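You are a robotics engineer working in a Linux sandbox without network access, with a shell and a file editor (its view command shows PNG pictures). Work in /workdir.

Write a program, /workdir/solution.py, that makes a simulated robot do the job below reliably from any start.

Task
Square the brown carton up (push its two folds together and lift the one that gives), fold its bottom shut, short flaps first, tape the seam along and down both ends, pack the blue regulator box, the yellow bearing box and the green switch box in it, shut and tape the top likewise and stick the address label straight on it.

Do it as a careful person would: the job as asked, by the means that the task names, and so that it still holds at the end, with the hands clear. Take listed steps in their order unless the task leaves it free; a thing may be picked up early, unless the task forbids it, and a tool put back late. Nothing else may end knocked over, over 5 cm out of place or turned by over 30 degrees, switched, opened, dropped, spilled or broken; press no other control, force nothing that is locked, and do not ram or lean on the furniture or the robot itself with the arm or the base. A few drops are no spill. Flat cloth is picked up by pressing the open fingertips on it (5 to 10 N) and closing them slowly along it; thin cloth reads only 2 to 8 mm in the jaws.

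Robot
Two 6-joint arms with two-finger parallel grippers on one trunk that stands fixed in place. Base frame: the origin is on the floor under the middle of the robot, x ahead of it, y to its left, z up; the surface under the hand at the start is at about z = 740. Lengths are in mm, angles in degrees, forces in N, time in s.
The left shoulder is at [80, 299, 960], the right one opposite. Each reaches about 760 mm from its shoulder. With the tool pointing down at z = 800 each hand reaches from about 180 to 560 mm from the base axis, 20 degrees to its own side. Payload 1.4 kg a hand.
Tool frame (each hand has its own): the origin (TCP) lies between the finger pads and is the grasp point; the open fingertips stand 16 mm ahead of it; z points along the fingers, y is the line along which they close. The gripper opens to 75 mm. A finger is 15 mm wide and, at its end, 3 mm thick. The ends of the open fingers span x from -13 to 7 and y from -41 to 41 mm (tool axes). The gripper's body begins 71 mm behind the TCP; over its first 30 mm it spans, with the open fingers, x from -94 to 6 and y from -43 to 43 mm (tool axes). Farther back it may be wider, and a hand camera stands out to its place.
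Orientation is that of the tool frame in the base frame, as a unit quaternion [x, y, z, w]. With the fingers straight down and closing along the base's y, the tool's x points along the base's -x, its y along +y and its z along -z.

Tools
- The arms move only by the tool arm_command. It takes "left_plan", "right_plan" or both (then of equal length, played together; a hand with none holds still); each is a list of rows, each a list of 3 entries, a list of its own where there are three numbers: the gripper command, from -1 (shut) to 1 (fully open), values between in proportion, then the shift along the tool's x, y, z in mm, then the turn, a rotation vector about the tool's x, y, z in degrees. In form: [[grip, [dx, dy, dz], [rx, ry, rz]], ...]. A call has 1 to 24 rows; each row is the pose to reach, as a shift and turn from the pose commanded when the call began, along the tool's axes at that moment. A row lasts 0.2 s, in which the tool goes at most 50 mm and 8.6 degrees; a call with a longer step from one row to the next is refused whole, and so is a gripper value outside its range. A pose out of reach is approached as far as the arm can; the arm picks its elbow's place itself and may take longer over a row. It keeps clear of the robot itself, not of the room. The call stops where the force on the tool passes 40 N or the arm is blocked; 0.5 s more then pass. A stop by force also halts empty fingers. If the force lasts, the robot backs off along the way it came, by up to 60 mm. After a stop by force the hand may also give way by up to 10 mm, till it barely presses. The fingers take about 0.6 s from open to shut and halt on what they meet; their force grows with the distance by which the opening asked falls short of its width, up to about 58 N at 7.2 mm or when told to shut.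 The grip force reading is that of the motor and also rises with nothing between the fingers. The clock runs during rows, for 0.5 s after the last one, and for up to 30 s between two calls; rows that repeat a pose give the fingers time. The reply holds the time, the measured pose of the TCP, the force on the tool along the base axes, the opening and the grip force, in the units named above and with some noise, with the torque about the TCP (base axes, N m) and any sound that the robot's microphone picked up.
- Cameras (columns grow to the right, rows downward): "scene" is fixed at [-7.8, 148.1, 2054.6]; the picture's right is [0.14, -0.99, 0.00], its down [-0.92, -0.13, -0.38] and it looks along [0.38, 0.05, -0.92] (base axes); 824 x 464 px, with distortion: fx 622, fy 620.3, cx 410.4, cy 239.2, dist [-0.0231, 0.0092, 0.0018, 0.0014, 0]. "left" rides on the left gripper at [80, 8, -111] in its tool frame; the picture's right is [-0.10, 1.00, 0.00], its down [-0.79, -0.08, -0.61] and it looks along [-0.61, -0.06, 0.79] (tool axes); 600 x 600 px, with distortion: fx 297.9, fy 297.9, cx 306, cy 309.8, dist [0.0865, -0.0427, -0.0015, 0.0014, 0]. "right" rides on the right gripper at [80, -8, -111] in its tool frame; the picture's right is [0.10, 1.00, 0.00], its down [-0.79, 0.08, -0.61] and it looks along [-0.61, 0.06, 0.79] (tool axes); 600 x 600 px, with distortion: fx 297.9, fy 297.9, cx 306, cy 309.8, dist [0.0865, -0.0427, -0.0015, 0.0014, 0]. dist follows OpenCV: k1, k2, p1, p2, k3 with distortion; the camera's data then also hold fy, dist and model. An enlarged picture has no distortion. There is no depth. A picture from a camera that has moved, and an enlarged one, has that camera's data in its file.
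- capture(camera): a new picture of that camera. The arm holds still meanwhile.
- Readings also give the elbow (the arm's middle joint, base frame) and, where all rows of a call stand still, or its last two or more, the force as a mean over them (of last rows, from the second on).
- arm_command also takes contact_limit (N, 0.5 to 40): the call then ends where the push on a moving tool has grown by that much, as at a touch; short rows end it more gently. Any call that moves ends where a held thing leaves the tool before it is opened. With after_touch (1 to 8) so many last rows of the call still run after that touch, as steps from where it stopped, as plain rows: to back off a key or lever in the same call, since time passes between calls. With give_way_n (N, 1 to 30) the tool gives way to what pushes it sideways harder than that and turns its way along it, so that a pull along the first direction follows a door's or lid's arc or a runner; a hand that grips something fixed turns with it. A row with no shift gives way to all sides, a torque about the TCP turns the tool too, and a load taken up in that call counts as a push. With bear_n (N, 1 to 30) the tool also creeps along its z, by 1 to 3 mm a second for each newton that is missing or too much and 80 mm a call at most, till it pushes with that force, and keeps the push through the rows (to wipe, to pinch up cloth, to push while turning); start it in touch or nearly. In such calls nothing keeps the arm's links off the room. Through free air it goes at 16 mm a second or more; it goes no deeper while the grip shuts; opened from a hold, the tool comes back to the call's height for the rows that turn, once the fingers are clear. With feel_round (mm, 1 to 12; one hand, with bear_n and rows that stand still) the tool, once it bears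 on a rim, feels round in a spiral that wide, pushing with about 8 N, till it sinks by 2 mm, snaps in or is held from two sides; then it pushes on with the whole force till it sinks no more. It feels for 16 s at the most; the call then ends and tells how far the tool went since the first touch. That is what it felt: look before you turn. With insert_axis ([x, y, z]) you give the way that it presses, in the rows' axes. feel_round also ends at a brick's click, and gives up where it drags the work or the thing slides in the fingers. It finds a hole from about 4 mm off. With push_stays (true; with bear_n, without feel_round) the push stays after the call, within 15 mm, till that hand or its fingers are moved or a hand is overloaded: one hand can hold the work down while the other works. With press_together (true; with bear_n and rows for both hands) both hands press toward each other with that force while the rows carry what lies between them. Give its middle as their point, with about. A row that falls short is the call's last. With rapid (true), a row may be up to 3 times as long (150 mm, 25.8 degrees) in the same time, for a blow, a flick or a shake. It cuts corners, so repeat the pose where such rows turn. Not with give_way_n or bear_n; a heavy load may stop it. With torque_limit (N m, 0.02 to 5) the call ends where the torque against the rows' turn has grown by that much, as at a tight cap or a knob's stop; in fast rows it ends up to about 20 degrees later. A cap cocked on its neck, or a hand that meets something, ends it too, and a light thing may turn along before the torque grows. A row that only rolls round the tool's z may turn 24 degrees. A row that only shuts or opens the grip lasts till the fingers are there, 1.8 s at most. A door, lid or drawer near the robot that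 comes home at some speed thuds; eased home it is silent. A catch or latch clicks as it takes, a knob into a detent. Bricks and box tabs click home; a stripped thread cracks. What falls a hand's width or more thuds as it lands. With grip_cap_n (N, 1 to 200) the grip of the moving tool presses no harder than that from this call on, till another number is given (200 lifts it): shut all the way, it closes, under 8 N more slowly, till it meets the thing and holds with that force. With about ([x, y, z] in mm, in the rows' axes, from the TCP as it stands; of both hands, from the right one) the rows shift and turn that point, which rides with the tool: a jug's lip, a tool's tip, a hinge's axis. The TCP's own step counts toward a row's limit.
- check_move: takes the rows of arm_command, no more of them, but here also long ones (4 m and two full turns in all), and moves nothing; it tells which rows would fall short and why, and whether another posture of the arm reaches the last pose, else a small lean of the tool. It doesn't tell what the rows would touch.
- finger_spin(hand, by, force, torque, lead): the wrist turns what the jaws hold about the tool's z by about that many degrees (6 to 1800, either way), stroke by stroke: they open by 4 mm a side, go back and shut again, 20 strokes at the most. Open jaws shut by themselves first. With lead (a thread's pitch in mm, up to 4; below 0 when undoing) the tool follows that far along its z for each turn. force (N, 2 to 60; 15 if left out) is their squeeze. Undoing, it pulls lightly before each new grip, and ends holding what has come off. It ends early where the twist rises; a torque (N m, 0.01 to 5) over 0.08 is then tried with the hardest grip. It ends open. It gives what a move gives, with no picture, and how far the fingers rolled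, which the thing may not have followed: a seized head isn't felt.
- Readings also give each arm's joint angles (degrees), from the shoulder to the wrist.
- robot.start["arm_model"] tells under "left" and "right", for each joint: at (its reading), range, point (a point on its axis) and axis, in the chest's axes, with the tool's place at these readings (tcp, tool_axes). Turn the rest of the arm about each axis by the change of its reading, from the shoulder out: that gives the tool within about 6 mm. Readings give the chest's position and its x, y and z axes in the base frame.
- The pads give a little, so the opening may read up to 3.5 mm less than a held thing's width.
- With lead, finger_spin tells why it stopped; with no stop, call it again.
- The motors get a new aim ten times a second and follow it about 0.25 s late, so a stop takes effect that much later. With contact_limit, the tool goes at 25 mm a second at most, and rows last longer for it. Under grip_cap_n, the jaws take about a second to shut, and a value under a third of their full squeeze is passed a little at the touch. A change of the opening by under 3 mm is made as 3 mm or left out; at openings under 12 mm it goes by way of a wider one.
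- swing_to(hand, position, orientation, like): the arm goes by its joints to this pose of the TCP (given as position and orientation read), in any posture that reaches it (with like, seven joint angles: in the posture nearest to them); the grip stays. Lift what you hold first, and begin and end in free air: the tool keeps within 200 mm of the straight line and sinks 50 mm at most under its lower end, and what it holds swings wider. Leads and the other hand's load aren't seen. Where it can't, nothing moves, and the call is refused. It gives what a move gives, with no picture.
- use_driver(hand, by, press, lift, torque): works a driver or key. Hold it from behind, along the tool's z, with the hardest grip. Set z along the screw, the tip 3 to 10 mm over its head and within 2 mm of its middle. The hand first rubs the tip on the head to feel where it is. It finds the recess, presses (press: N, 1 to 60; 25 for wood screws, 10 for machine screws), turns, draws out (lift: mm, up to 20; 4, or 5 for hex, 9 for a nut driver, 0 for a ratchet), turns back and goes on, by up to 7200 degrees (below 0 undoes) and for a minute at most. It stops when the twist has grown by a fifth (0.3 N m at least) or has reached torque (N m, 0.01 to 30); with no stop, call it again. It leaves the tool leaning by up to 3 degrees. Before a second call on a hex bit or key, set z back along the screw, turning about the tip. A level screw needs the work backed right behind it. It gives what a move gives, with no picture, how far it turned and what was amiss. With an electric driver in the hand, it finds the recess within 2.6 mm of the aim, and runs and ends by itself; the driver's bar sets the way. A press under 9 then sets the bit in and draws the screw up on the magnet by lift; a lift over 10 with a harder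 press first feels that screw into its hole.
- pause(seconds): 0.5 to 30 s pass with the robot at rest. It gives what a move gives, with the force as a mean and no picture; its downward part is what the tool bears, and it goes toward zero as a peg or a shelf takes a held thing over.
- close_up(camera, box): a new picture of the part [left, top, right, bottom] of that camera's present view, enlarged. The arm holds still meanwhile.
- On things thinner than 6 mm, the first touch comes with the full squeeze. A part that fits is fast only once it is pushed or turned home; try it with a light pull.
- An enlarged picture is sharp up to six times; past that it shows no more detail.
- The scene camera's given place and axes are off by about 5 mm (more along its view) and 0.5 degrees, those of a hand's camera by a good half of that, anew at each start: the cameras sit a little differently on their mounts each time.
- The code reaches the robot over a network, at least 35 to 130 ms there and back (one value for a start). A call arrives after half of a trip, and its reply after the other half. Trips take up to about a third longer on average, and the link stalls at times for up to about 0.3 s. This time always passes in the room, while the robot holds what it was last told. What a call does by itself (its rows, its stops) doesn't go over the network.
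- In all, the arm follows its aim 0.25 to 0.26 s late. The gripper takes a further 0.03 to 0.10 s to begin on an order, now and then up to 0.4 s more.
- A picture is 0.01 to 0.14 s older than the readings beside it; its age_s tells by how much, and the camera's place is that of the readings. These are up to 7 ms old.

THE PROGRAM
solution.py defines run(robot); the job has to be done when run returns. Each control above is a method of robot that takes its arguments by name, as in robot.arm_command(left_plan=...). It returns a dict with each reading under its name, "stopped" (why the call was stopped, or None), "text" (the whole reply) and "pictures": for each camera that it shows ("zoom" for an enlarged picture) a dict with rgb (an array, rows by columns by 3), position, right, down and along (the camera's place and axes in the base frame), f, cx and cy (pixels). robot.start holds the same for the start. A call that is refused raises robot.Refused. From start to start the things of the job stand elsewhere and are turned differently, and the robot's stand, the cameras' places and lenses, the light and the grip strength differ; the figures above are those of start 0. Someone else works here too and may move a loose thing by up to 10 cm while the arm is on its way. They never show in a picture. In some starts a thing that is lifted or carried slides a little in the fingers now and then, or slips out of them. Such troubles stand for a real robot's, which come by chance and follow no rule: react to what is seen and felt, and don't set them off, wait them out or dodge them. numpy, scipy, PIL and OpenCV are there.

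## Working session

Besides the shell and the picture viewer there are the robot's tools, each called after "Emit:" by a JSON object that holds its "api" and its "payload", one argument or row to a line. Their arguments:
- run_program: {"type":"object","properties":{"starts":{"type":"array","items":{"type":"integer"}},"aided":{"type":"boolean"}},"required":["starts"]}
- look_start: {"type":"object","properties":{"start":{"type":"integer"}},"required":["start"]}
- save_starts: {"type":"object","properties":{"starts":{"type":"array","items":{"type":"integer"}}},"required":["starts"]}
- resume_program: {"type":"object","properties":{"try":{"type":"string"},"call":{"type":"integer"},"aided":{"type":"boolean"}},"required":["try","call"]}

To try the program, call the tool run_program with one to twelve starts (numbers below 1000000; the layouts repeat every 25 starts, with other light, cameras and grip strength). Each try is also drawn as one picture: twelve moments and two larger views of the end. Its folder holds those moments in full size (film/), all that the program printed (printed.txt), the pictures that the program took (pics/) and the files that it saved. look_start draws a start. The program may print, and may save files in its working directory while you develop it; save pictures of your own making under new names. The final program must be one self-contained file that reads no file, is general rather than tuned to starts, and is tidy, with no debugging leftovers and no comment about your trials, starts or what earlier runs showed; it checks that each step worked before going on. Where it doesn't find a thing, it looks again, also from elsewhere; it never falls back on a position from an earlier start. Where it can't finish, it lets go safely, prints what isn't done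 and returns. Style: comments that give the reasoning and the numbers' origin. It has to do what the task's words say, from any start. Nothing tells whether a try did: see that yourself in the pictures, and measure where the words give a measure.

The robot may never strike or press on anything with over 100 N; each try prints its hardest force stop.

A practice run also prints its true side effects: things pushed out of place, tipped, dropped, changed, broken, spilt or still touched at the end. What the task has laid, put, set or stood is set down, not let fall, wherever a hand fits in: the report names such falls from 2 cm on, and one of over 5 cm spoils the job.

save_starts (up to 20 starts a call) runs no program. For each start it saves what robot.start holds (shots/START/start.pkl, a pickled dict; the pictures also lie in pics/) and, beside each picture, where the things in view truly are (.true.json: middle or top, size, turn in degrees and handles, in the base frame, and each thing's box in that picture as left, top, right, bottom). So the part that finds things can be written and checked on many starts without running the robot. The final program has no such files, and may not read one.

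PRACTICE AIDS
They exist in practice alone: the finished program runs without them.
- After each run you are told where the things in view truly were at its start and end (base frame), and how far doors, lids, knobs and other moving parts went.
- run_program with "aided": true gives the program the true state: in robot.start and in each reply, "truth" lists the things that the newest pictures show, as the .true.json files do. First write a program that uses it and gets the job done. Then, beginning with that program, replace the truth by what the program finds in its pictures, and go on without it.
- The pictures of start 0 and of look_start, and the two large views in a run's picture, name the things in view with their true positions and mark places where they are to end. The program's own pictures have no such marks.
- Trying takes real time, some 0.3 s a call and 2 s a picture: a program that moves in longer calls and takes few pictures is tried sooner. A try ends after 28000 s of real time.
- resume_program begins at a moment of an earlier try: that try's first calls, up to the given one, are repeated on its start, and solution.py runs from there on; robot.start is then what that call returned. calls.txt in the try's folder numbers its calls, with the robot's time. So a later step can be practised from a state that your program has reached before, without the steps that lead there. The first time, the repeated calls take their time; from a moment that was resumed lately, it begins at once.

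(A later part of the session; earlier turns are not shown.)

```bash
cd /workdir; sed -n 785,870p src/f_steps.py; cat src/g_run.py; cat dev/overlay.py; sed -n '/^class Label/,$p' src/d_things.py; tail -60 runs/087_start3/solution.py
```

```text
    return np.nan_to_num(sample(view.map("board"), top)[:, 0]).mean() < 0.4


# ---------------------------------------------------------------------------- the label

LABELLING_PLACE = (405, 230, 0, 75)  # leaves the right arm room to lie low behind the label


def at_label(L, along, height):
    """The right hand with its jaws above and below the label's plane, so far from its near end.

    It points 25 degrees down, which keeps its camera above the carton's top.
    """
    return L @ pose((along - Label.LENGTH / 2, 0, height), rot(Y, 25) @ axes(X, Y))


def peel_label(job):
    """Pinch the end that stands out of the feeder and draw the label straight off."""
    arms, label = job.arms, job.label
    if job.held["right"]:
        arms.rest("right")
        if fit(label, label.values, job.views(label))[0] < label.enough:
            return True
        job.held["right"], arms.carried["right"] = None, np.zeros((0, 4))
    L = job.find(label).frame
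    arms.travel(right=at_label(L, -63, 60), jaws={"right": 75})
    job.confirm(label)
    # Wide open, the lower finger passes well under the label. It lifts the end as it shuts; any
    # lower, the sloping jaws would bend the label against the feeder's bar.
    arms.settle("right", at_label(L, -40, 19))
    arms.settle("right", at_label(L, 3, 19), speed=50)
    job.take("right", label, at_label(pose(), 0, 0))
    arms.fingers("right", 0, 5)
    arms.fingers("right", 0, 200)
    arms.move(right=[at_label(L, -back, height)
                     for back, height in ((33, 22), (73, 27), (113, 37), (133, 100))], speed=40)
    arms.blocks["feeder"] = label.block()


def label_offset(job, S):
    """The motion of the right hand, in its own frame, that undoes the label's slide in its jaws.

    Over the carton's middle and seen from above, both long edges stand out against the board.
    """
    arms, middle = job.arms, S @ spot(0, 0, 90, 0)
    arms.travel(right=at_label(middle, 30, 105))
    arms.travel(left=looking(at(middle, (145, 0, 230)), at(middle, (20, 0, 70))), jaws={"left": 75})
    label, view = HangingLabel(arms.where("right")), job.picture("left")
    view.hidden[:] = 0  # what a hand carries is masked along with it
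    support, (_, across, turn, *_) = fit(label, label.values, [view])
    arms.rest("left")
    if support < label.enough:
        return pose()
    return label.PADS @ inverse(spot(0, across, turn, 0)) @ inverse(label.PADS)


def stick_label(job):
    """Lay the label along the middle of the near long flap and press it on with the left hand."""
    arms, S = job.arms, job.look().frame
    L = S @ pose((-FLAP / 2, 0, 0), rot(Z, 90))

    def thumb(along, height, force=0):
        R = S[:3, :3] @ rot(X, -25) @ axes(-Z, Y)
        return pressing("left", with_point(at(L, (along, 0, height)), R), -force * Z)

    if not job.held["right"]:
        label = job.find(Label((*L[:2, 3], yaw_of(L)), L[2, 3]), radius=60)
        if abs(wrap(label.values[2] - yaw_of(L), 180)) > 8:
            raise Unfinished("the label, which is on but askew")
        return True
    offset = label_offset(job, S)
    # It droops by 20 degrees, so its far end lands first and the hand draws back as it comes down.
    arms.move(right=at_label(L, 22, 110) @ offset, speed=80)
    job.confirm(job.carton)
    arms.settle("right", at_label(L, 22, 85) @ offset, speed=50)
    arms.move(right=[at_label(L, *stage) @ offset for stage in ((11, 50), (3, 28), (0, 10))], speed=30)
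    arms.travel(left=thumb(35, 60), jaws={"left": 45})
    arms.move(left=[thumb(35, 10), thumb(35, 0), thumb(35, 0, 8)], speed=50)
    job.held["right"], arms.carried["right"] = None, np.zeros((0, 4))
    arms.fingers("right", 12)
    arms.move(right=[at_label(L, *stage) @ offset for stage in ((-30, 16), (-55, 40))], speed=30)
    arms.move(right=at_label(L, -170, 100))
    arms.move(left=[thumb(35, 0), thumb(35, 25)] + [
        thumb(along, height, force) for along in (0, -40)
        for height, force in ((25, 0), (0, 0), (0, 8), (0, 0), (25, 0))], speed=50)
    arms.move(left=thumb(-40, 80))


# ---------------------------------------------------------------------------- the job

def plan(job):
    """The parts of the job in their order, each with its steps and their arguments."""
    blue, yellow, green = job.boxes
    shut = [(fold_short_flaps,), (fold_long_flap, "near"), (fold_long_flap, "far")]
    return {
        "square the carton up": [(find_carton,), (calibrate,), (find_tools,), (move_gun, GUN_PARK),
                                 (drag_flat,), (calibrate,), (open_up,), (square_up,)],
        "fold its bottom shut": [(stand_up,), *shut],
        "tape its bottom": [(tape,)],
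        # The short flaps have to swing in between the boxes' ends, so all stand in the middle,
        # the yellow one on the blue. The bottom's two layers are 6 mm thick.
        "pack the boxes": [(tumble,), (find_boxes,), (pack, blue, -32, 7),
                           (pack, yellow, -35, 46), (pack, green, 35, 5)],
        "fold its top shut": shut,
        "tape its top": [(tape,)],
        "stick the label on": [(place, *LABELLING_PLACE), (peel_label,), (stick_label,)],
        "put the tape gun back": [(return_gun,)],
    }


def return_gun(job):
    return job.gun_home is None or move_gun(job, job.gun_home)


def run(robot):
    job = Job(robot)
    parts = plan(job)
    try:
        for part in list(parts):
            for step in parts[part]:
                job.do(*step)
            del parts[part]
        job.arms.rest()
    except (Unfinished, Setback) as reason:
        print(f"Stopped at {reason}. Not done: {', '.join(parts) or 'nothing'}.")
        job.recover()


# ======================================================================= DEV OVERLAY
import pickle, glob, os, re, time, traceback, builtins
np.set_printoptions(precision=1, suppress=True, linewidth=200)
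class D: n=0; log=None; T={}; cur=set(); index=0; job=None; marks={}; depth=0; t=0; stop=None; start=None
def P(*a): builtins.print(*a, file=D.log)
def print(*a):
    builtins.print(*a)
    if D.log: P('  ##', *a)
def freeze(o):
    if type(o).__name__ in ('Job','Arms','Calibration','View','Box','Gun','Label','FlatCarton','Carton'):
        if id(o) in freeze.seen: return ('ref', id(o))
        freeze.seen.add(id(o))
        d={k:v for k,v in o.__dict__.items() if k not in ('robot','maps')}
        if 'rgb' in d: d['rgb']=cv2.imencode('.png',d['rgb'],[cv2.IMWRITE_PNG_COMPRESSION,1])[1].tobytes()
        if 'reading' in d: d['reading']={k:v for k,v in d['reading'].items() if k!='pictures'}
        return ('obj', id(o), type(o).__name__, {k:freeze(v) for k,v in d.items()})
    if isinstance(o,dict): return ('dict',{k:freeze(v) for k,v in o.items()})
    if isinstance(o,(list,tuple)): return (type(o).__name__,[freeze(v) for v in o])
    return ('raw',o)
def thaw(f,seen):
    if f[0]=='ref': return seen[f[1]]
    if f[0]=='obj':
        o=seen[f[1]]=object.__new__(globals()[f[2]]); o.__dict__.update({k:thaw(v,seen) for k,v in f[3].items()})
        if f[2]=='Calibration' and len(o.values)==30:
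            c=Calibration(); c.made=bool(o.values.any()); c.values=np.r_[o.values,0,0,0]; c.certainty[:30,:30]=o.certainty; c.grey=o.grey; o.__dict__=c.__dict__
        if f[2]=='View': o.__dict__.setdefault('hidden',o.__dict__.get('behind_arms')); o.maps={}; o.rgb=cv2.imdecode(np.frombuffer(o.rgb,np.uint8),1)
        return o
    if f[0]=='dict': return {k:thaw(v,seen) for k,v in f[1].items()}
    if f[0] in('list','tuple'): return getattr(builtins,f[0])(thaw(v,seen) for v in f[1])
    return f[1]
def dump(o,fn): freeze.seen=set(); pickle.dump(freeze(o),open(fn,'wb'))
def load(fn): return thaw(pickle.load(open(fn,'rb')),{})
def draw(view,model,values,col=(0,0,255),im=None):
    im=view.rgb[...,::-1].copy() if im is None else im
    f=model.faces(values); a,b,sh=edge_points(f,5); on,_=outline(f,a,b,sh,view.place()[:3,3],view.focal[0]); c=f.reshape(-1,3)
    if on.any():
      for p in view.project((c[a]*(1-sh)+c[b]*sh)[on]):
        if np.isfinite(p).all(): cv2.circle(im,tuple(np.round(p*4).astype(int)),5,col,-1,cv2.LINE_AA,2)
    return im
def strip(ims,h=400): return np.hstack([cv2.resize(i,(int(i.shape[1]*h/i.shape[0]),h),interpolation=cv2.INTER_AREA) for i in ims])
def carton_truth():
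    c={k.replace('brown carton ',''):v for k,v in D.T.items() if k in D.cur and 'carton' in k}; out=''
    if 'brown carton' in c and 'back wall' in c:
        a,b=np.array(c['brown carton']['centre']),np.array(c['back wall']['centre']); out+=f"mid{(a+b)/2} "
    elif 'left wall' in c and 'right wall' in c:
        a,b=np.array(c['left wall']['centre']),np.array(c['right wall']['centre']); out+=f"mid{(a+b)/2} "
    if 'brown carton' in c: t=c['brown carton']; out+=f"front{t['centre']} tilt{t['tilt']} yaw{t['yaw']:.0f} "
    if 'inside' in c: t=c['inside']; out+=f"in{t['top']} {(t['yaw']+180)%180-90:.0f} "
    return out+' '.join(f"{''.join(w[0] for w in k.split())}={t['now']:.0f}" for k,t in sorted(c.items(),key=lambda kt:kt[0].split()[::-1]) if 'now' in t and (abs(t['now'])>1.5))
def truth_of(name):
    if name=='carton': return carton_truth()
    k={'label':'address label','tape gun':'red tape gun'}.get(name,name); t=D.T.get(k)
    return f"{t['centre']} yaw{t['yaw']:.0f} tilt{t['tilt']}{'' if k in D.cur else ' (old)'}" if t else ''
_call=Arms.call
def call(self,name,**kw):
    try: r=_call(self,name,**kw)
    except Setback: D.n+=1; raise
    D.n+=1; D.t=r.get('t',D.t)
    if name in('arm_command','swing_to'): D.cur=set()
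    for t in r.get('truth') or []: D.T[t['name']]=t; name in('capture','close_up') and D.cur.add(t['name'])
    extra=[l for l in r['text'].split('\n') if l.strip() and not re.match(r'(left|right)_|t:|chest|stops so far|(left|right) joints allow',l)]
    if extra and name in('arm_command','swing_to'): P('     !!',D.n,' / '.join(extra)[:300])
    return r
Arms.call=call
_play=Arms.play
def play(self,rows,**kw):
    import sys
    f=sys._getframe(1)
    while f.f_code.co_name in('move','travel','settle','fingers','rest','lift'): f=f.f_back
    try: _play(self,rows,**kw)
    finally:
        P(f'    {D.n} {f.f_code.co_name}:{f.f_lineno}',' | '.join(f"{k[0]} tip{at(self.where(k),FINGERTIP).round()} e{(self.read(k)[:3,3]-rows[k][-1][:3,3]).round()} r{turn_of(self.read(k)[:3,:3]@rows[k][-1][:3,:3].T).round()} F{np.round(self.reading[k+'_ft_force'])} o{self.opening(k)}" for k in rows).replace('. ',' ').replace('.]',']'))
        if D.job and isinstance((D.job.held['right'] or [0])[0],Gun) and f.f_code.co_name=='run_gun': P('         roller',f.f_locals['roller']()); (abs(f.f_locals['roller']()[2]+20)<5 and f.f_locals['roller']()[1]<-100 and 'height' not in f.f_locals or abs(f.f_locals['roller']()[1]-100)<12) and spy_gun(self,f.f_locals['S'])
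Arms.play=play
def spy_gun(arms,S):
    keep=arms.reading; r=arms.call('capture',camera='scene'); arms.reading=keep; T={t['name']:t for t in r.get('truth') or []}
    if 'red tape gun' in T and ('brown carton inside' in D.T):
        g,c=T['red tape gun'],T.get('brown carton inside') or D.T['brown carton inside']; K=spot(*c['top'][:2],(c['yaw']+180)%180-90,S[2,3])
        P('         roller GUN true',at(inverse(K),np.array(g['centre'])),'yaw',round(g['yaw']-90-yaw_of(K)),'read',at(inverse(S),(arms.where("right") @ inverse(TAPING_GRASP))[:3,3]),'' if 'brown carton inside' in T else 'old')
_command=Arms.command
def command(self,side,T):
    m=margin(side,T)
    if m<-1: P('     margin',side,round(m),T[:3,3],joints_for(side,T))
    return _command(self,side,T)
Arms.command=command
_locate=locate
def locate(models,views,radius,turn):
    t=time.process_time()
    dump(dict(models=list(models),views=views,radius=radius,turn=turn,truth={k:D.T[k] for k in D.cur}),f'v{D.n:04d}.pkl')
    s,v,m=_locate(models,views,radius,turn)
    P(f'  see {D.n} {type(m).__name__}{"(lying)" if getattr(m,"lying",0) else ""}#{list(models).index(m)} {"".join(w.camera[0] for w in views)} s={s:.2f} {v} ({time.process_time()-t:.1f}s) TRUE {truth_of(m.name)}')
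    cv2.imwrite(f'v{D.n:04d}.jpg',strip([draw(w,m,v) for w in views]))
    return s,v,m
_fit=fit
def fit(model,guess,views,*a,**k):
    if k.get('calibrate'): dump(dict(model=model,views=views),f'cal{D.n:04d}.pkl')
    s,v=_fit(model,guess,views,*a,**k)
    if k.get('calibrate'):
        c=views[0].calibration.values; P(f'  calibrated s={s:.2f} {v}',c[:6],c[6:18],c[18:30],c[30:]*100)
    return s,v
_table_edge=table_edge
def table_edge(v):
    r=_table_edge(v); P('  edge',r[:2,3],yaw_of(r)); return r
_tape_seen=tape_seen
def tape_seen(job):
    r=_tape_seen(job); P('  tape',r); return r
_box_grasp=box_grasp
def box_grasp(job,box,place):
    g,t=_box_grasp(job,box,place); P('  grasp',box.name[0],box.values,'none' if g is None else f"t{t} c{np.degrees(np.arcsin(g[2,1])):.0f}",'fence',round(job.leftmost)); return g,t
_picture=Job.picture
def picture(self,camera):
    import sys
    v=_picture(self,camera); f=sys._getframe(1)
    if f.f_code.co_name=='pack':
        box=f.f_locals['box']; top=v.project(at(raised(box.frame,f.f_locals['floor']),face_points(box.local[:1]))); im=v.rgb[...,::-1].copy()
        [cv2.circle(im,tuple(p.astype(int)),2,(0,0,255),-1) for p in top if np.isfinite(p).all()]; cv2.imwrite(f'in{D.n:04d}.jpg',im)
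        c=D.T.get('brown carton inside'); t=D.T.get(box.name)
        P('  packed board',np.nan_to_num(sample(v.map('board'),top)[:,0]).mean().round(2),'off',round(f.f_locals['off'],1),'TRUE',at(inverse(spot(*c['top'][:2],(c['yaw']+180)%180-90)),t['centre']) if c and t else '')
    return v
Job.picture=picture
def mark(job,name):
    job.arms.call('pause',seconds=.5); r=job.arms.reading
    dump(dict(job=job,index=D.index,n=D.n,T=D.T),f'mark{D.n:04d}.pkl')
    D.marks[D.n]=(r['t'],np.r_[r['left_position'],r['right_position']]); pickle.dump(D.marks,open('marks.pkl','wb'))
    P(f'STEP {D.n} t={r["t"]:.0f} [{D.index}] {name}')
class Stop(Exception): pass
def do(self,step,*arguments):
    for k in range(7):
        if D.last!=(self.arms.moves,D.index) : mark(self,f"{step.__name__} {[a for a in arguments if isinstance(a,(int,float,str))] or ''} #{k}"); D.last=(self.arms.moves,D.index)
        try:
            if step(self,*arguments): return
        except Setback as setback:
            print(f"{step.__name__}: {setback}")
            if OPT.get('strict'): raise Stop
            self.recover()
    raise Unfinished(step.__name__)
Job.do=do; D.last=None
OPT={}
def run(robot):
    D.log=open('log.txt','w',buffering=1); D.start=int(re.search(r'start(\d+)',os.getcwd()).group(1)) if re.search(r'start(\d+)',os.getcwd()) else -1
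    if robot.start['t']==0: job=Job(robot); first=0
    else:
        r=robot.start; key=np.r_[r['left_position'],r['right_position']]
        c=[(f,n) for f in sorted(glob.glob('/workdir/runs/*/marks.pkl')) for n,(t,p) in pickle.load(open(f,'rb')).items() if abs(t-r['t'])<.3 and norm(p-key)<2]
        f,n=c[-1]; st=load(f.replace('marks.pkl',f'mark{n:04d}.pkl')); job=st['job']; job.arms.robot=robot; job.arms.reading=r; first=st['index']; D.n=st['n']; D.T=st['T']; P('resumed',f,n)
        first=OPT.get('first',first)
    D.job=job; steps=[s for part in plan(job).values() for s in part]
    try:
        for D.index in range(first,len(steps)):
            if D.index>=OPT.get('until',99): mark(job,'END'); return
            job.do(*steps[D.index])
        job.arms.rest(); P('ALL DONE',D.t); job.views(job.carton)
    except Stop: P('STOPPED'); job.views(job.carton); cv2.imwrite('stop.jpg',strip([w.rgb[...,::-1] for w in job.seen]))
    except (Unfinished,Setback) as e: print('UNFINISHED',e); job.recover()
    except Exception: P(traceback.format_exc()); raise
class Label(Thing):
    """The label, x along it. On its dark feeder, the end toward -x stands out by 30 mm."""

    LENGTH, FEEDER = 114, 75  # the feeder's height
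    width, balls = 0, np.array([(0, 0, -15, 45), (40, 0, -30, 40)])  # it droops from the jaws
    enough, plenty = 0.4, 0.55  # the free end does not stand out from the table

    def __init__(self, values=AHEAD, height=TABLE + FEEDER):
        super().__init__("label", "pale", [rectangle(-57, 57, -38, 38, 0)], height, values)

    def probes(self, values):
        ring = [(x, y, 0) for x in range(-20, 71, 18) for y in (-48, 48)]
        ring += [(70, y, 0) for y in range(-36, 37, 18)]
        inside = face_points(self.local, (0.04, 0.35, 0.65, 0.96))
        signs = np.r_[np.ones(len(inside)), -np.ones(len(ring))]
        return at(spot(*values[:3], self.height), np.vstack([inside, ring])), signs

    def block(self):
        return self.frame @ pose((14, 0, -37)), np.array([72, 60, 38])


class HangingLabel(Thing):
    """The label as it hangs from the jaws of a hand that is at `hand`.

    Values: how far it has slid along the fingers and across them, its turn between the pads, its
    height over them, and by how much it droops at its near and far ends.
    """

    PADS = pose(R=axes(Y, Z))  # in the tool's frame: x along the fingers, z up through the label
    spread = (6, 8, 10, 4, 10, 15)
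    enough = 0.5

    def __init__(self, hand):
        self.colour, self.pads, self.values = "grey", hand @ self.PADS, np.array([0, 0, 0, 0, 5, 20.0])

    def faces(self, values):
        slopes = np.linspace(*values[4:], 4)
        spine = np.cumsum([0 * X] + [rot(Y, slope) @ X * Label.LENGTH / 4 for slope in slopes], axis=0)
        faces = [(a - 38 * Y, b - 38 * Y, b + 38 * Y, a + 38 * Y) for a, b in zip(spine, spine[1:])]
        return at(self.pads @ spot(*values[:4]), faces)


# The carton, measured in the pictures: its creases run round 240 x 170, the board is 3 thick, the
# long walls are 102 high and the end walls 94, and all flaps are 85 long.
LONG, WIDE, FLAP = 240, 170, 85
HALF_LENGTH, HALF_WIDTH, HALF_HEIGHT = 123.5, 88, 52.5  # outside, when shut
FLAPS = ("near", "far", "left", "right")


class FlatCarton(Thing):
    """The flat carton. Its frame lies under the middle of the lower long wall, x along the tube.

    That wall ends at the left fold (y = 120); the right fold is at y = -290.
    """

    spacing = 12
    enough, plenty = 0.6, 0.8

    def __init__(self, values=AHEAD):
        faces = [rectangle(-51, 51, -290, -50, 13), rectangle(-47, 47, -50, 120, 13, 7.5)]
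        for s in (1, -1):
            faces += [rectangle(51 * s, 136 * s, -287, -53, 13),
                      rectangle(47 * s, 132 * s, -47, 117, 13, 7.5),
                      rectangle(51 * s, 136 * s, -47, 117, 3)]
        super().__init__("carton", "board", faces, TABLE, values)

    def probes(self, values):
        x, y = np.mgrid[-150:151:30, -310:141:30]
        points = np.dstack([x, y, np.full(x.shape, 10)]).reshape(-1, 3)
        inside = (abs(points[:, 0]) < 136) & (abs(points[:, 1] + 85) < 205)
        return at(spot(*values[:3]), points), np.where(inside, 1, -1)


class Carton(Thing):
    """The opened carton. Values: x, y, yaw, the angle of its corners and those of four flaps.

    Standing, its frame lies on the upper flaps as they will be when shut, y along the seam, and
    the flaps are the upper ones. Lying, it is that of the flat carton, and they are those toward
    the robot. Flap angles count from upright (0) to shut (90).
    """

    spacing = 12
    enough, plenty = 0.55, 0.75

    def __init__(self, values, lying=False, other_end=0, taped=False):
        self.name, self.colour, self.values = "carton", "board", np.array(values, float)
        self.lying, self.other_end, self.taped = lying, other_end, taped
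        self.height = TABLE if lying else TABLE + HALF_HEIGHT + (HALF_HEIGHT if other_end else 136)
        # Tape makes it rigid; without it the corners are soft.
        corners = 1 if taped or other_end else 30 if lying else 8
        self.spread = (40, 40, 20, corners) + ((1, 1, 1, 1) if taped else (20, 20, 6, 6))

    def but(self, place=None, **flaps):
        """The same carton at another x, y and yaw, or with other flap angles."""
        angles = [flaps.get(flap, self.angle(flap)) for flap in FLAPS]
        values = [*(self.values[:3] if place is None else place), self.values[3], *angles]
        return Carton(values, self.lying, self.other_end, self.taped)

    def angle(self, flap):
        return self.values[4 + FLAPS.index(flap)]

    @staticmethod
    def walls(corner):
        """Each wall's middle, the way in from it, and its half width and half height."""
        across = np.array([sind(corner), -cosd(corner), 0])
        inward = np.cross(across, Z)
        return {"near": (-across * WIDE / 2, X, LONG / 2, 51), "far": (across * WIDE / 2, -X, LONG / 2, 51),
                "left": (Y * LONG / 2, inward, WIDE / 2, 47),
                "right": (-Y * LONG / 2, -inward, WIDE / 2, 47)}

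    def tube(self, values):
        """The pose of the tube's middle; z points to the working end."""
        if self.lying:
            middle = (0, -WIDE / 2 * cosd(values[3]), 3 + WIDE / 2 * sind(values[3]))
            return spot(*values[:3]) @ pose(middle, rot(Y, -90))
        return spot(*values[:3], self.height - HALF_HEIGHT)

    def faces(self, values):
        faces = []
        for (middle, inward, half, high), angle in zip(self.walls(values[3]).values(), values[4:]):
            side = np.cross(inward, Z)
            outer, edge = middle - 2.5 * inward, (half + 2) * side
            faces.append([outer + u * edge + v * high * Z for u, v in ((-1, -1), (1, -1), (1, 1), (-1, 1))])
            for up, a in ((Z, angle), (-Z, self.other_end)):
                crease, edge = middle - 1.5 * inward + high * up, (half - 2) * side
                flap = FLAP * (sind(a) * inward + cosd(a) * up)
                faces.append([crease - edge, crease + edge, crease + edge + flap, crease - edge + flap])
        return at(self.tube(values), faces)

    def crease(self, flap):
        """The middle of an upper flap's crease, and the level way in from it."""
        middle, inward, _, high = self.walls(self.values[3])[flap]
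        tube = self.tube(self.values)
        return at(tube, middle - 1.5 * inward + high * Z), tube[:3, :3] @ inward
        except Setback as setback:
            print(f"{step.__name__}: {setback}")
            if OPT.get('strict'): raise Stop
            self.recover()
    raise Unfinished(step.__name__)
Job.do=do; D.last=None
OPT={}
def run(robot):
    D.log=open('log.txt','w',buffering=1); D.start=int(re.search(r'start(\d+)',os.getcwd()).group(1)) if re.search(r'start(\d+)',os.getcwd()) else -1
    if robot.start['t']==0: job=Job(robot); first=0
    else:
        r=robot.start; key=np.r_[r['left_position'],r['right_position']]
        c=[(f,n) for f in sorted(glob.glob('/workdir/runs/*/marks.pkl')) for n,(t,p) in pickle.load(open(f,'rb')).items() if abs(t-r['t'])<.3 and norm(p-key)<2]
        f,n=c[-1]; st=load(f.replace('marks.pkl',f'mark{n:04d}.pkl')); job=st['job']; job.arms.robot=robot; job.arms.reading=r; first=st['index']; D.n=st['n']; D.T=st['T']; P('resumed',f,n)
        first=OPT.get('first',first)
    D.job=job; steps=[s for part in plan(job).values() for s in part]
    try:
        for D.index in range(first,len(steps)):
            if D.index>=OPT.get('until',99): mark(job,'END'); return
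            job.do(*steps[D.index])
        job.arms.rest(); P('ALL DONE',D.t); job.views(job.carton)
    except Stop: P('STOPPED'); job.views(job.carton); cv2.imwrite('stop.jpg',strip([w.rgb[...,::-1] for w in job.seen]))
    except (Unfinished,Setback) as e: print('UNFINISHED',e); job.recover()
    except Exception: P(traceback.format_exc()); raise
OPT.update(dict(strict=1))

# ---- scenario: label on the flat carton with a skewed pinch; gun rolled over, carried, rolled back
SKEW={3:6,14:-7}
_at_label=at_label
def x_peel(job):
    global at_label
    k=HangingLabel.PADS@spot(0,0,SKEW[D.start],0)@inverse(HangingLabel.PADS)
    at_label=lambda L,a,h:_at_label(L,a,h)@(k if L[2,3]>100 else pose())
    try: return peel_label(job)
    finally: at_label=_at_label
class Flat:
    def __init__(s,f): s.frame=f
def x_stick(job):
    global _look
    if not hasattr(D,'S'): D.S=spot(*at(job.carton.frame,(0,10,0))[:2],0,751); P('target',D.S[:2,3]-(42.5,0))
    look=Job.look
    def fake(self): look(self); return Flat(D.S)
    Job.look=fake
    try: return stick_label(job)
    finally: Job.look=look
_fit2=fit
def fit(model,guess,views,*a,**k):
    s,v=_fit2(model,guess,views,*a,**k)
    if isinstance(model,HangingLabel):
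        P('  hanging',round(s,2),v); cv2.imwrite(f'hang{D.n:04d}.jpg',draw(views[0],model,v))
    return s,v
def x_roll(job):
    roll_gun(job); return True
def x_carry(job,G):
    gun_is_at(job,G); P('  gun',job.gun.upside_down,job.gun.values,truth_of('tape gun')); carry_gun(job,G); return True
def plan(job):
    first=[(find_carton,),(calibrate,),(find_tools,)]
    if D.start in SKEW: return {'a':first+[(x_peel,),(x_stick,)]}
    mid=[(x_carry,spot(440,-300,{4:-20,11:30}[D.start],769))] if D.start in (4,11) else []
    return {'a':first+[(move_gun,TURNING_PLACE@pose(34*Y)),(x_roll,)]+mid+[(move_gun,GUN_PARK)]}
```

```bash
cd /workdir; cat src/c_vision.py; cat src/e_job.py
```

```text
# ---------------------------------------------------------------------------- pictures

class Calibration:
    """How far the cameras' given places and the joints' readings are off.

    Each camera has a shift and a turn, and each arm six joint offsets. The spreads are those of
    the robot's description: 5 mm and 0.5 degrees for the scene camera, a good half of that for
    a hand's, and a few degrees at the tool. The last three values, shared by the arms, are the
    degrees per N m by which their own weight bends them; a stretched arm hangs 11 mm lower for it.
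    """

    SLOTS = {"scene": np.r_[0:6], "left": np.r_[6:18, 30:33], "right": np.r_[18:33]}
    SPREAD = np.array([6] * 3 + [0.5] * 3 + ([4] * 3 + [0.3] * 3 + [1.5] * 3 + [2] * 3) * 2
                      + [0.04, 0.03, 0.1])

    def __init__(self):
        self.values, self.made = np.r_[np.zeros(30), 0.06, 0.1, 0.3], False
        self.certainty = np.diag(1 / self.SPREAD ** 2)  # the inverse of the covariance
        self.grey = {}  # the table's colour in each camera

    def offsets(self, side, q, values=None):
        mine = (self.values if values is None else values)[self.SLOTS[side]]
        return mine[6:12] + np.r_[0, mine[12:] * own_weight(side, q), 0, 0]

    def correction(self, side, q, values=None):
        """The motion that takes the tool from where it is read to where it is."""
        return tool_at(side, q + self.offsets(side, q, values)) @ inverse(tool_at(side, q))


def unglared(value, light, usual):
    """The glossy things pale where they mirror the lamp; they grow as much brighter than usual."""
    return value * np.clip(light / usual, 1, 2)


# Colours by a = ln(R / B) and b = ln(G / sqrt(R B)), both less the table's, and by brightness as
# a share of the table's. a and b hardly change with light or shade. Measured (a, b): board
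# (0.55, 0.06), tape (1.05, 0.12), wooden furniture (0.5, -0.02), red (0.95, -0.38),
# yellow (1.1, 0.37), green (-0.12, 0.4), blue (-0.85, 0). Each ramp lies between neighbours.
# The floor under the table is as brown as board, but darker.
COLOURS = {
    "table": lambda a, b, light: ramp(light, 0.35, 0.6) * ramp(np.hypot(a, b), 0.3, 0.15),
    "board": lambda a, b, light: (ramp(a, 0.14, 0.42) * ramp(abs(b - 0.11 * a - 0.005), 0.072, 0.045)
                                  * ramp(light, 0.14, 0.27)),
    "warmth": lambda a, b, light: a,
    "grey": lambda a, b, light: ramp(a, 0.42, 0.2),
    "red": lambda a, b, light: ramp(unglared(-b, light, 0.6), 0.12, 0.26) * ramp(a, 0.1, 0.25),
    "yellow": lambda a, b, light: ramp(b - 0.11 * a, 0.05, 0.14) * ramp(a, 0.25, 0.55),
    "green": lambda a, b, light: ramp(unglared(b, light, 0.6), 0.1, 0.28) * ramp(a, 0.3, 0.1),
    "blue": lambda a, b, light: ramp(unglared(-a, light, 0.6), 0.2, 0.55),
    "pale": lambda a, b, light: ramp(light, 0.5, 0.95) * ramp(abs(a), 0.42, 0.14),
}


def sample(image, pixels):
    """Values between pixels; nan outside the picture."""
    grid = np.nan_to_num(pixels, nan=-9).astype(np.float32).reshape(-1, pixels.shape[-2], 2)
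    values = cv2.remap(image, grid, None, cv2.INTER_LINEAR, borderValue=(np.nan,) * 3)
    return values.reshape(pixels.shape[:-1] + image.shape[2:])


class View:
    """One picture, with its camera's data and with the robot's own parts marked as hidden."""

    def __init__(self, camera, picture, arms):
        self.camera, self.calibration = camera, arms.calibration
        self.rgb = picture["rgb"]
        self.given = pose(picture["position"],
                          np.column_stack([picture[k] for k in ("right", "down", "along")]))
        self.focal = np.array([picture["f"], picture.get("fy", picture["f"])])
        self.centre = np.array([picture["cx"], picture["cy"]])
        self.lens = picture.get("dist", np.zeros(5))
        self.maps = {}
        if camera in SIDES:
            self.joints, self.tool = arms.read_joints(camera), arms.read(camera)
        balls = both(lambda side: arms.balls(side, arms.true_joints(side)))
        fingers = np.zeros((0, 4))
        if camera in SIDES:
            fingers = moved_balls(arms.where(camera), hand_balls(arms.opening(camera)))
            balls[camera] = arm_balls(camera, arms.true_joints(camera))
        self.hidden = self.covered_by(np.vstack(list(balls.values())))
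        self.behind_fingers = self.covered_by(fingers)

    def place(self, values=None):
        """The camera's true pose, by the calibration or by other values for it."""
        values = self.calibration.values if values is None else values
        mine = values[Calibration.SLOTS[self.camera]]
        if self.camera == "scene":
            return pose(self.given[:3, 3] + mine[:3], rot_by(mine[3:]) @ self.given[:3, :3])
        return (self.calibration.correction(self.camera, self.joints, values)
                @ self.given @ pose(mine[:3], rot_by(mine[3:6])))

    def project(self, points, place=None):
        local = at(inverse(self.place() if place is None else place), points)
        x, y = np.moveaxis(local[..., :2] / np.maximum(local[..., 2:], 1), -1, 0)
        k1, k2, p1, p2, k3 = self.lens
        # Past the picture's corners (r2 = 2.2) the lens polynomial folds back.
        r2 = np.where(x * x + y * y < 2.2, x * x + y * y, np.nan)
        k = 1 + r2 * (k1 + r2 * (k2 + r2 * k3))
        bent = [x * k + 2 * p1 * x * y + p2 * (r2 + 2 * x * x),
                y * k + 2 * p2 * x * y + p1 * (r2 + 2 * y * y)]
        return np.stack(bent, -1) * self.focal + self.centre

    def rays(self):
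        """The directions of every sixth pixel, which is fine enough for masks."""
        rows, columns = self.rgb.shape[:2]
        v, u = np.mgrid[3:rows:6, 3:columns:6]
        bent = (np.stack([u, v], -1) - self.centre) / self.focal
        flat = cv2.undistortPoints(bent.reshape(-1, 1, 2), np.eye(3), np.array(self.lens))
        return unit(np.dstack([flat.reshape(bent.shape), np.ones(u.shape)])) @ self.place()[:3, :3].T

    def covered_by(self, balls):
        """The mask of the rays that meet any of the balls, grown by 5 mm."""
        centres = balls[:, :3] - self.place()[:3, 3]
        along = self.rays() @ centres.T
        hit = (along > 0) & ((centres ** 2).sum(1) - along ** 2 < (balls[:, 3] + 5) ** 2)
        return hit.any(-1).astype(np.uint8)

    def hide_behind(self, T, half, height):
        """Also mark the rays that meet a block before they have come down to this height."""
        eye, rays = self.place()[:3, 3], self.rays()
        ends = (np.array([-half, half])[:, None, None] - at(inverse(T), eye)) / (rays @ T[:3, :3])
        enters, leaves = ends.min(0).max(-1), ends.max(0).min(-1)
        self.hidden |= (0 < enters) & (enters < leaves) & (eye[2] + enters * rays[..., 2] > height)

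    def full_size(self, mask):
        return cv2.resize(mask, self.rgb.shape[1::-1], interpolation=cv2.INTER_NEAREST) > 0

    def table_colour(self):
        """The median of the brighter, greyer pixels on the table ahead of the robot."""
        x, y = np.mgrid[330:680:10, -300:500:10]
        image = self.rgb.astype(np.float32)
        image[self.full_size(self.hidden | self.behind_fingers)] = np.nan
        seen = sample(image, self.project(np.dstack([x, y, np.full(x.shape, TABLE)])))
        seen = seen[np.isfinite(seen).all(-1)] + 4
        if len(seen) < 100:
            raise Setback(f"the {self.camera} camera does not see the table")
        seen = seen[seen.mean(1) > 0.6 * np.percentile(seen.mean(1), 75)]
        warmth = np.log(seen[:, 0] / seen[:, 2])
        return np.median(seen[abs(warmth - np.percentile(warmth, 20)) < 0.12], axis=0)

    def map(self, colour):
        """Per pixel: how much it is of this colour (nan where hidden), and its brightness."""
        if colour not in self.maps:
            if self.camera not in self.calibration.grey:
                self.calibration.grey[self.camera] = self.table_colour()
            grey = self.calibration.grey[self.camera].astype(np.float32)
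            even = (cv2.GaussianBlur(self.rgb.astype(np.float32), (0, 0), 0.7) + 4) / grey
            r, g, b = cv2.split(np.log(even))
            light = even.mean(-1)
            # The green share is the noisier of the two.
            share = COLOURS[colour](r - b, cv2.GaussianBlur(g - (r + b) / 2, (0, 0), 1), light)
            # The balls are too coarse for the camera's own fingers; those are dark and grey.
            dull = cv2.GaussianBlur((light < 0.55) * (np.hypot(r - b, r - g) < 0.33) * 1.0,
                                    (0, 0), 1.5) > 0.4
            share[self.full_size(self.hidden) | dull & self.full_size(self.behind_fingers)] = np.nan
            self.maps = {colour: np.dstack([share, light]).astype(np.float32)}
        return self.maps[colour]


def fingertips(views):
    """The pixels of one hand's two open fingertips, each with the point that it shows.

    They tie the camera to the fingers. The brightest of several pictures has only them dark.
    """
    view = views[0]
    light = cv2.GaussianBlur(np.max([v.rgb.mean(-1) for v in views], axis=0), (0, 0), 0.6)
    found = []
    for tip in ((5, 39.5, 16), (5, -39.5, 16)):
        u, v = view.project(at(view.tool, tip), view.given).astype(int)
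        window = light[v - 25:v + 35, u - 30:u + 30]
        bright, dark = np.median(window[:10]), np.percentile(window, 10)
        parts = cv2.connectedComponents((window < (bright + dark) / 2).astype(np.uint8))[1]
        if bright > 1.8 * dark and parts[-1].any():
            rows, columns = np.nonzero(parts == np.bincount(parts[-1])[1:].argmax() + 1)
            top = rows.min()
            if top > 3:
                found.append((tip, (u - 30 + columns[rows <= top + 2].mean(), v - 25.5 + top)))
    return found


# ---------------------------------------------------------------------------- fitting outlines
# A model gives its flat faces, as an array (faces, 4 corners, 3), for a vector of values whose
# first three are x, y and yaw.

def edge_points(faces, spacing):
    """Points along the faces' edges, as the numbers of two corners and the share between them."""
    first = np.arange(faces.size // 3)
    second = first // 4 * 4 + (first + 1) % 4
    corners = faces.reshape(-1, 3)
    counts = np.maximum(norm(corners[first] - corners[second]) // spacing, 1).astype(int)
    share = np.concatenate([(np.arange(n) + 0.5) / n for n in counts])
    return np.repeat(first, counts), np.repeat(second, counts), share[:, None]


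def meeting(faces, eye, rays):
    """Which rays from `eye` meet any of the faces."""
    sides = np.cross(faces - eye, np.roll(faces, -1, axis=1) - eye)
    sides *= np.sign(np.einsum("fk,fk->f", sides[:, 0], faces[:, 2] - eye))[:, None, None]
    return (np.einsum("...k,fek->...fe", rays, sides) > 0).all(-1).any(-1)


def outline(faces, a, b, share, eye, focal):
    """Which edge points lie on the outline as seen from `eye`, and the way out from each."""
    corners = faces.reshape(-1, 3)
    rays = corners[a] * (1 - share) + corners[b] * share - eye
    across = unit(np.cross(rays, corners[b] - corners[a])) * norm(rays)[:, None] / focal
    # Slivers and slits a few pixels wide are lost in the blur.
    near, far = meeting(faces, eye, rays + np.multiply.outer([(-2, 2), (-6, 6)], across))
    on = (near[0] != near[1]) & (near == far).all(0)
    return on, across * np.where(near[0], 1, -1)[:, None]


def find_edges(image, pixels, normals, reach):
    """How far out along each normal the colour ends; nan where it does not, and which were hidden."""
    steps = np.arange(-reach - 5, reach + 6)
    lines = sample(image, pixels[:, None] + steps[:, None] * normals[:, None])
    share, light = lines[..., 0], lines[..., 1]
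    n = 2 * reach + 1
    fall = sum(share[:, 5 - k:5 - k + n] - share[:, 5 + k:5 + k + n] for k in (2, 3, 4)) / 3
    fall = np.nan_to_num(fall, nan=-1)
    best = (fall - 0.3 * np.abs(steps[5:-5]) / max(reach, 8)).argmax(1)
    row, window = np.arange(len(best))[:, None], best[:, None] + np.arange(1, 10)
    share, light = share[row, window], light[row, window]
    # Against a dark ground the colour bleeds outward, so brightness has a say in the last pixel.
    inside = np.minimum(share / np.maximum(share[:, :3].max(1), 0.3)[:, None], 1)
    inside *= ramp(light / light[:, :3].min(1)[:, None], 0.3, 0.8)
    first = inside[:, :4].argmax(1)
    offset = steps[best + 1] - 0.5 + first + (inside * (np.arange(9) >= first[:, None])).sum(1)
    hidden = np.isnan(lines[:, reach:reach + 11, 0]).any(1)
    return np.where(fall[row[:, 0], best] > 0.5, offset, np.nan), hidden


def absorb(slopes, misses, weights, normals):
    """One view's normal equations. The whole view may be off by 0.8 pixels, which is allowed for."""
    A = np.c_[slopes, normals]
    H, g = A.T @ (A * weights[:, None]), A.T @ (misses * weights)
    K = H[:-2, -2:] @ np.linalg.inv(H[-2:, -2:] + np.eye(2) / 0.8 ** 2)
    return H[:-2, :-2] - K @ H[-2:, :-2], g[:-2] - K @ g[-2:]


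def fit(model, guess, views, calibrate=False):
    """Move the model till its outline lies on the colour's edges, sought ever less far (mm).

    Returns the share of the outline in sight that agrees, and the values. With `calibrate`, the
    calibration is fitted along with the model, and kept if the outline agrees. Till there is
    one, the views disagree by 20 mm, so it is always fitted along.
    """
    calibration = views[0].calibration
    n = len(guess)
    start = np.r_[guess, calibration.values]
    prior = np.zeros((len(start), len(start)))
    prior[:n, :n], prior[n:, n:] = np.diag(1.0 / np.square(model.spread)), calibration.certainty
    tips = []
    for side in SIDES if calibrate else ():
        own = [view for view in views if view.camera == side]
        tips += [(own[0], *tip) for tip in fingertips(own)] if own else []
    loose = calibrate or not calibration.made
    free = len(start) if loose else n
    state = start.copy()
    nudges = np.eye(len(start)) * 0.05
    for reach in np.repeat((40, 25, 15, 8, 4, 3) if loose else (25, 15, 8, 4, 3), 2):
        faces = model.faces(state[:n])
        a, b, share = edge_points(faces, model.spacing)
        corners = np.array([faces] + [model.faces((state + d)[:n]) for d in nudges[:n]])
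        corners = corners.reshape(n + 1, -1, 3)
        points = corners[:, a] * (1 - share) + corners[:, b] * share
        H, g = prior.copy(), prior @ (start - state)
        agreeing = in_sight = 0
        for view in views:
            place = view.place(state[n:])
            on, outward = outline(faces, a, b, share, place[:3, 3], view.focal[0])
            on &= np.isfinite(view.project(points[0] + outward, place) + view.project(points[0], place))[:, 0]
            if not on.any():
                continue
            pixels = view.project(points[:, on], place)
            along = view.project(points[0, on] + unit(corners[0, b] - corners[0, a])[on], place)
            normals = unit(np.nan_to_num(along - pixels[0])[:, ::-1] * (1, -1))
            step = view.project(points[0, on] + outward[on], place) - pixels[0]
            normals *= np.sign((normals * step).sum(1))[:, None]
            per_mm = view.focal[0] / norm(points[0, on] - place[:3, 3])
            far = int(np.clip(reach * np.median(per_mm), 4, 60))
            misses, hidden = find_edges(view.map(model.colour), pixels[0], normals, far)
            agreeing += (np.abs(misses[~hidden]) < 1.5 + 2.5 * per_mm[~hidden]).sum()
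            in_sight += (~hidden).sum()
            slopes = np.zeros((len(misses), len(start)))
            slopes[:, :n] = ((pixels[1:] - pixels[0]) * normals).sum(-1).T / 0.05
            for i in n + Calibration.SLOTS[view.camera] if loose else ():
                moved = view.project(points[0, on], view.place((state + nudges[i])[n:]))
                slopes[:, i] = ((moved - pixels[0]) * normals).sum(-1) / 0.05
            good = np.isfinite(misses + slopes.sum(1))
            # An edge is off by 2 pixels and 2.5 mm; far misses count less.
            weights = 1 / ((2 ** 2 + (2.5 * per_mm[good]) ** 2) * (1 + (misses[good] / (0.15 * far + 0.8)) ** 2))
            view_H, view_g = absorb(slopes[good], misses[good], weights, normals[good])
            H, g = H + view_H, g + view_g
        for view, tip, pixel in tips:
            def seen(values):
                mount = values[Calibration.SLOTS[view.camera]]
                return view.project(at(view.tool, tip), view.given @ pose(mount[:3], rot_by(mount[3:6])))
            slopes = np.array([seen((state + d)[n:]) - seen(state[n:]) for d in nudges]) / 0.05
            H, g = H + slopes @ slopes.T, g + slopes @ (pixel - seen(state[n:]))
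        state[:free] += np.linalg.solve(H[:free, :free], g[:free])
    # The few points added count against a fit that rests on very little.
    support = agreeing / (in_sight + 8)
    if calibrate and support >= model.enough:
        calibration.values, calibration.made = state[n:], True
        calibration.certainty = H[n:, n:] - H[n:, :n] @ np.linalg.solve(H[:n, :n], H[:n, n:])
    return support, state[:n]


def search(model, views, radius, turn):
    """The three best places for the model within a radius and a turn, by the colour it covers."""
    guess, step = model.values, model.spacing
    points, weights = model.probes(np.r_[0, 0, 0, guess[3:]])
    n, rim = int(radius // step), int(norm(points[:, :2]).max() // step) + 1
    grid = np.dstack(np.mgrid[-n - rim:n + rim + 1, -n - rim:n + rim + 1]) * step + guess[:2]
    heights = np.round(points[:, 2] / step) * step
    layers = {}
    for height in set(heights):
        plane = np.dstack([grid, np.full(grid.shape[:2], height)])
        seen = np.array([sample(view.map(model.colour), view.project(plane))[..., 0] for view in views])
        # The mean over the views; a place that none of them shows tells a little against.
        layers[height] = (np.nansum(seen, axis=0) + 0.03) / (np.isfinite(seen).sum(0) + 0.1)
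    yaws = guess[2] + np.arange(-turn, turn + 1, 10)
    scores = np.zeros((len(yaws), 2 * n + 1, 2 * n + 1))
    for score, yaw in zip(scores, yaws):
        cells = np.round(at(spot(0, 0, yaw), points)[:, :2] / step).astype(int) + rim
        for (i, j), height, weight in zip(cells, heights, weights):
            score += weight * layers[height][i:i + 2 * n + 1, j:j + 2 * n + 1]
    for _ in range(3):
        k, i, j = np.unravel_index(scores.argmax(), scores.shape)
        yield np.r_[grid[i + rim, j + rim], yaws[k], guess[3:]]
        scores[max(k - 2, 0):k + 3, max(i - 2, 0):i + 3, max(j - 2, 0):j + 3] = -np.inf


def coverage(model, values, views):
    """By how much area the model's silhouette covers more of its colour than of others."""
    faces, total = model.faces(values), 0
    for view in views:
        eye = view.place()[:3, 3]
        seen = view.map(model.colour)[3::6, 3::6, 0][meeting(faces, eye, view.rays())]
        total += np.nansum(seen - 0.5) * (norm(faces.mean((0, 1)) - eye) / view.focal[0]) ** 2
    return total


def locate(models, views, radius, turn):
    """The support, values and model of the best fit: where a model is expected, else round there."""
    def best():
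        return max(result[0] for result in results)

    def attempt(model, guess):
        fits = [fit(guise, guess, views) for guise in model.guises()]
        return (*max(fits, key=lambda result: result[0]), model)

    results = [attempt(model, model.values) for model in models]
    searches = [search(model, views, radius, turn) for model in models]
    for _ in range(3):
        if best() < models[0].plenty:
            results += [attempt(model, next(places)) for model, places in zip(models, searches)]
    # Models that differ by a flap share most of their outline, and a wrong fit can tuck what does
    # not agree behind an arm. So the area decides, and of near equals the first is taken.
    rivals = [result for result in results if result[0] >= min(best(), max(models[0].enough, best() - 0.15))]
    areas = [coverage(model, values, views) for _, values, model in rivals]
    return next(result for result, area in zip(rivals, areas) if area >= max(areas) - 0.02 * abs(area))


def table_edge(views):
    """A frame on the table's near edge, x inward: the line along which its colour begins."""
    x, y = np.mgrid[130:480:3, -250:450:10]
    lines = []
    for turn in range(-50, 51, 2):
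        points = at(spot(0, 0, turn), np.dstack([x, y, 0 * x]))
        seen = np.array([sample(view.map("table"), view.project(points))[..., 0] for view in views])
        rise = seen[:, 4:] - seen[:, :-4]
        score = np.nansum(rise, axis=(0, 2)) / (np.isfinite(rise).sum((0, 2)) + 30)
        lines.append((score.max(), turn, x[score.argmax() + 2, 0]))
    score, turn, distance = max(lines)
    if score < 0.3:
        raise Setback("the table's edge is not to be seen")
    return spot(0, 0, turn) @ pose((distance, 0, 0))


# ---------------------------------------------------------------------------- looking, and starting over

class Unfinished(Exception):
    """A step has failed too often for the job to go on."""


class Job:
    """What is known about the things, with the means to look at them and to repeat a step."""

    def __init__(self, robot):
        self.arms = Arms(robot, Calibration())
        self.scene = View("scene", robot.start["pictures"]["scene"], self.arms)
        self.carton, self.gun, self.label = FlatCarton(), Gun(), Label()
        self.gun_home, self.edge = None, None
        self.boxes = [Box("blue regulator box", (75, 55, 40)), Box("yellow bearing box", (52, 52, 30)),
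                      Box("green switch box", (70, 40, 34))]
        self.held = both(lambda side: None)  # a thing, and the tool's pose in that thing's frame
        self.expected = []  # what the carton may have become since the last look
        self.seen, self.seen_after = [], None  # the last pictures; the move before the last look
        self.leftmost = 0
        self.fence(arm_base("left")[1] + 250)

    def do(self, step, *arguments):
        """Call a step till it returns True. It does so only when it sees its aim reached."""
        for _ in range(7):
            try:
                if step(self, *arguments):
                    return
            except Setback as setback:
                print(f"{step.__name__}: {setback}")
                self.recover()
        raise Unfinished(step.__name__)

    def on_table(self, x, y, room):
        """This x, or the greater one at which a place is `room` inside the table's near edge."""
        return x + max(room - at(inverse(self.edge), (x, y, TABLE))[0], 0) / self.edge[0, 0]

    def before_feeder(self, x):
        """This x, or the lesser one at which the carton can be turned without meeting the label."""
        return min(x, self.label.values[0] - 235)

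    def fence(self, y):
        """Widen the work area to the left. Beyond it, things may stand as high as the open carton."""
        self.leftmost = max(self.leftmost, y)
        self.arms.blocks["beyond"] = spot(500, self.leftmost + 300), np.array([500, 300, 170])

    def picture(self, camera):
        return View(camera, self.arms.call("capture", camera=camera)["pictures"][camera], self.arms)

    def views(self, thing, radius=100):
        """Pictures from each camera that faces the thing's surroundings; the far one enlarges."""
        T, half = thing.block()
        pixels = self.scene.project(at(T, cuboid(0, 2 * (half + (radius, radius, 0))).reshape(-1, 3)))
        size = self.scene.rgb.shape[1::-1]
        box = np.clip([np.fmin.reduce(pixels), np.fmax.reduce(pixels)], 0, size)
        views = []
        if (box[1] - box[0]).min() > 40:
            reply = self.arms.call("close_up", camera="scene", box=box.astype(int).ravel().tolist())
            views.append(View("scene", reply["pictures"]["zoom"], self.arms))
        for side in SIDES:
            hand = self.arms.where(side)
            ray = at(inverse(hand), T[:3, 3]) - HAND_CAMERA
            # Under a load the wrist bends by degrees that the readings do not show.
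            free = not self.held[side] and gap(hand, self.arms.goal(side))[0] < 25
            if free and unit(ray) @ SIGHT > cosd(40) and norm(ray) < 750:
                views.append(self.picture(side))
        for view in views if thing.name != "carton" else ():
            view.hide_behind(*self.arms.blocks["carton"], T[2, 3] + half[2] + 10)
        self.seen = views
        return views

    def sight(self, *things, radius=130, turn=40):
        """Which of these is seen with the hands where they are, now with its values; or None."""
        views = self.views(things[0], radius)
        if not views:
            return None
        support, values, thing = locate(things, views, radius, turn)
        if support < thing.enough:
            return None
        thing.values = values
        self.arms.blocks[thing.name] = thing.block()
        return thing

    def find(self, *things, radius=130, turn=40):
        """Like `sight`, but if need be a free hand goes to look: there, nearer, farther and aside."""
        centre = things[0].block()[0][:3, 3]
        free = [side for side in SIDES if not self.held[side]]
        side = max(free, key=lambda side: SIGN[side] * centre[1])
        thing = self.sight(*things, radius=radius, turn=turn)
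        for shift, swing in ((0, 0), (-120, 0), (120, 0), (0, 40), (0, -40)):
            if thing is None:
                self.arms.travel(**{side: viewpoint(side, centre + shift * X, swing)})
                thing = self.sight(*things, radius=radius + 60, turn=turn)
        if thing is None:
            raise Setback(f"the {things[0].name} is not to be seen")
        return thing

    def expect(self, *cartons):
        """Say what an action will make of the carton. The next look tells whether it did."""
        self.expected = list(cartons)
        self.arms.blocks["expected"] = cartons[0].block()

    def look(self):
        """The carton, as seen with the hands out of the way."""
        self.arms.rest()
        if self.seen_after != self.arms.moves:
            self.carton = self.find(*self.expected, self.carton)
            self.expected, self.seen_after = [], self.arms.moves
            self.arms.blocks.pop("expected", None)
        return self.carton

    def confirm(self, thing):
        """A glance just before the touch, since a thing may be moved while the arm is on its way."""
        before = thing.values
        if self.sight(thing) and norm(thing.values[:2] - before[:2]) > 15:
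            raise Setback(f"the {thing.name} has been moved")
        thing.values = before

    def take(self, side, thing, grasp):
        self.held[side] = thing, grasp
        self.arms.carried[side] = moved_balls(inverse(grasp), thing.balls)
        self.arms.blocks.pop(thing.name, None)

    def let_go(self, side, opening):
        """Open the jaws; what they held is taken to lie where the hand has brought it."""
        thing, grasp = self.held[side]
        T = self.arms.where(side) @ inverse(grasp)
        thing.values = np.array([*T[:2, 3], yaw_of(T)])
        self.held[side], self.arms.carried[side] = None, np.zeros((0, 4))
        self.arms.blocks[thing.name] = thing.block()
        self.arms.fingers(side, opening)

    def notice_slip(self, side):
        if self.held[side] and self.arms.opening(side) < self.held[side][0].width / 2:
            print(f"the {self.held[side][0].name} has slipped out of the fingers")
            self.let_go(side, 45)

    def back_off(self, side):
        """Take one hand out of whatever it touches, along its fingers and then upward."""
        arms = self.arms
        if not self.held[side] and 1 < arms.opening(side) < 20:
            arms.fingers(side, 25)
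        T = arms.where(side)
        if max(gap(T, REST[side])) > 30:
            T = T if self.held[side] else T @ pose((0, 0, -30))
            arms.move(speed=80, **{side: [T, leaned(side, raised(T, 70))]})

    def recover(self):
        """Get the hands clear and empty after a setback, as far as that can be done."""
        for action, side in itertools.product((Job.back_off, put_away), SIDES[::-1]):
            for _ in range(2):
                try:
                    self.notice_slip(side)
                    action(self, side)
                    break
                except Setback as setback:
                    print(f"while getting the {side} hand free: {setback}")
```

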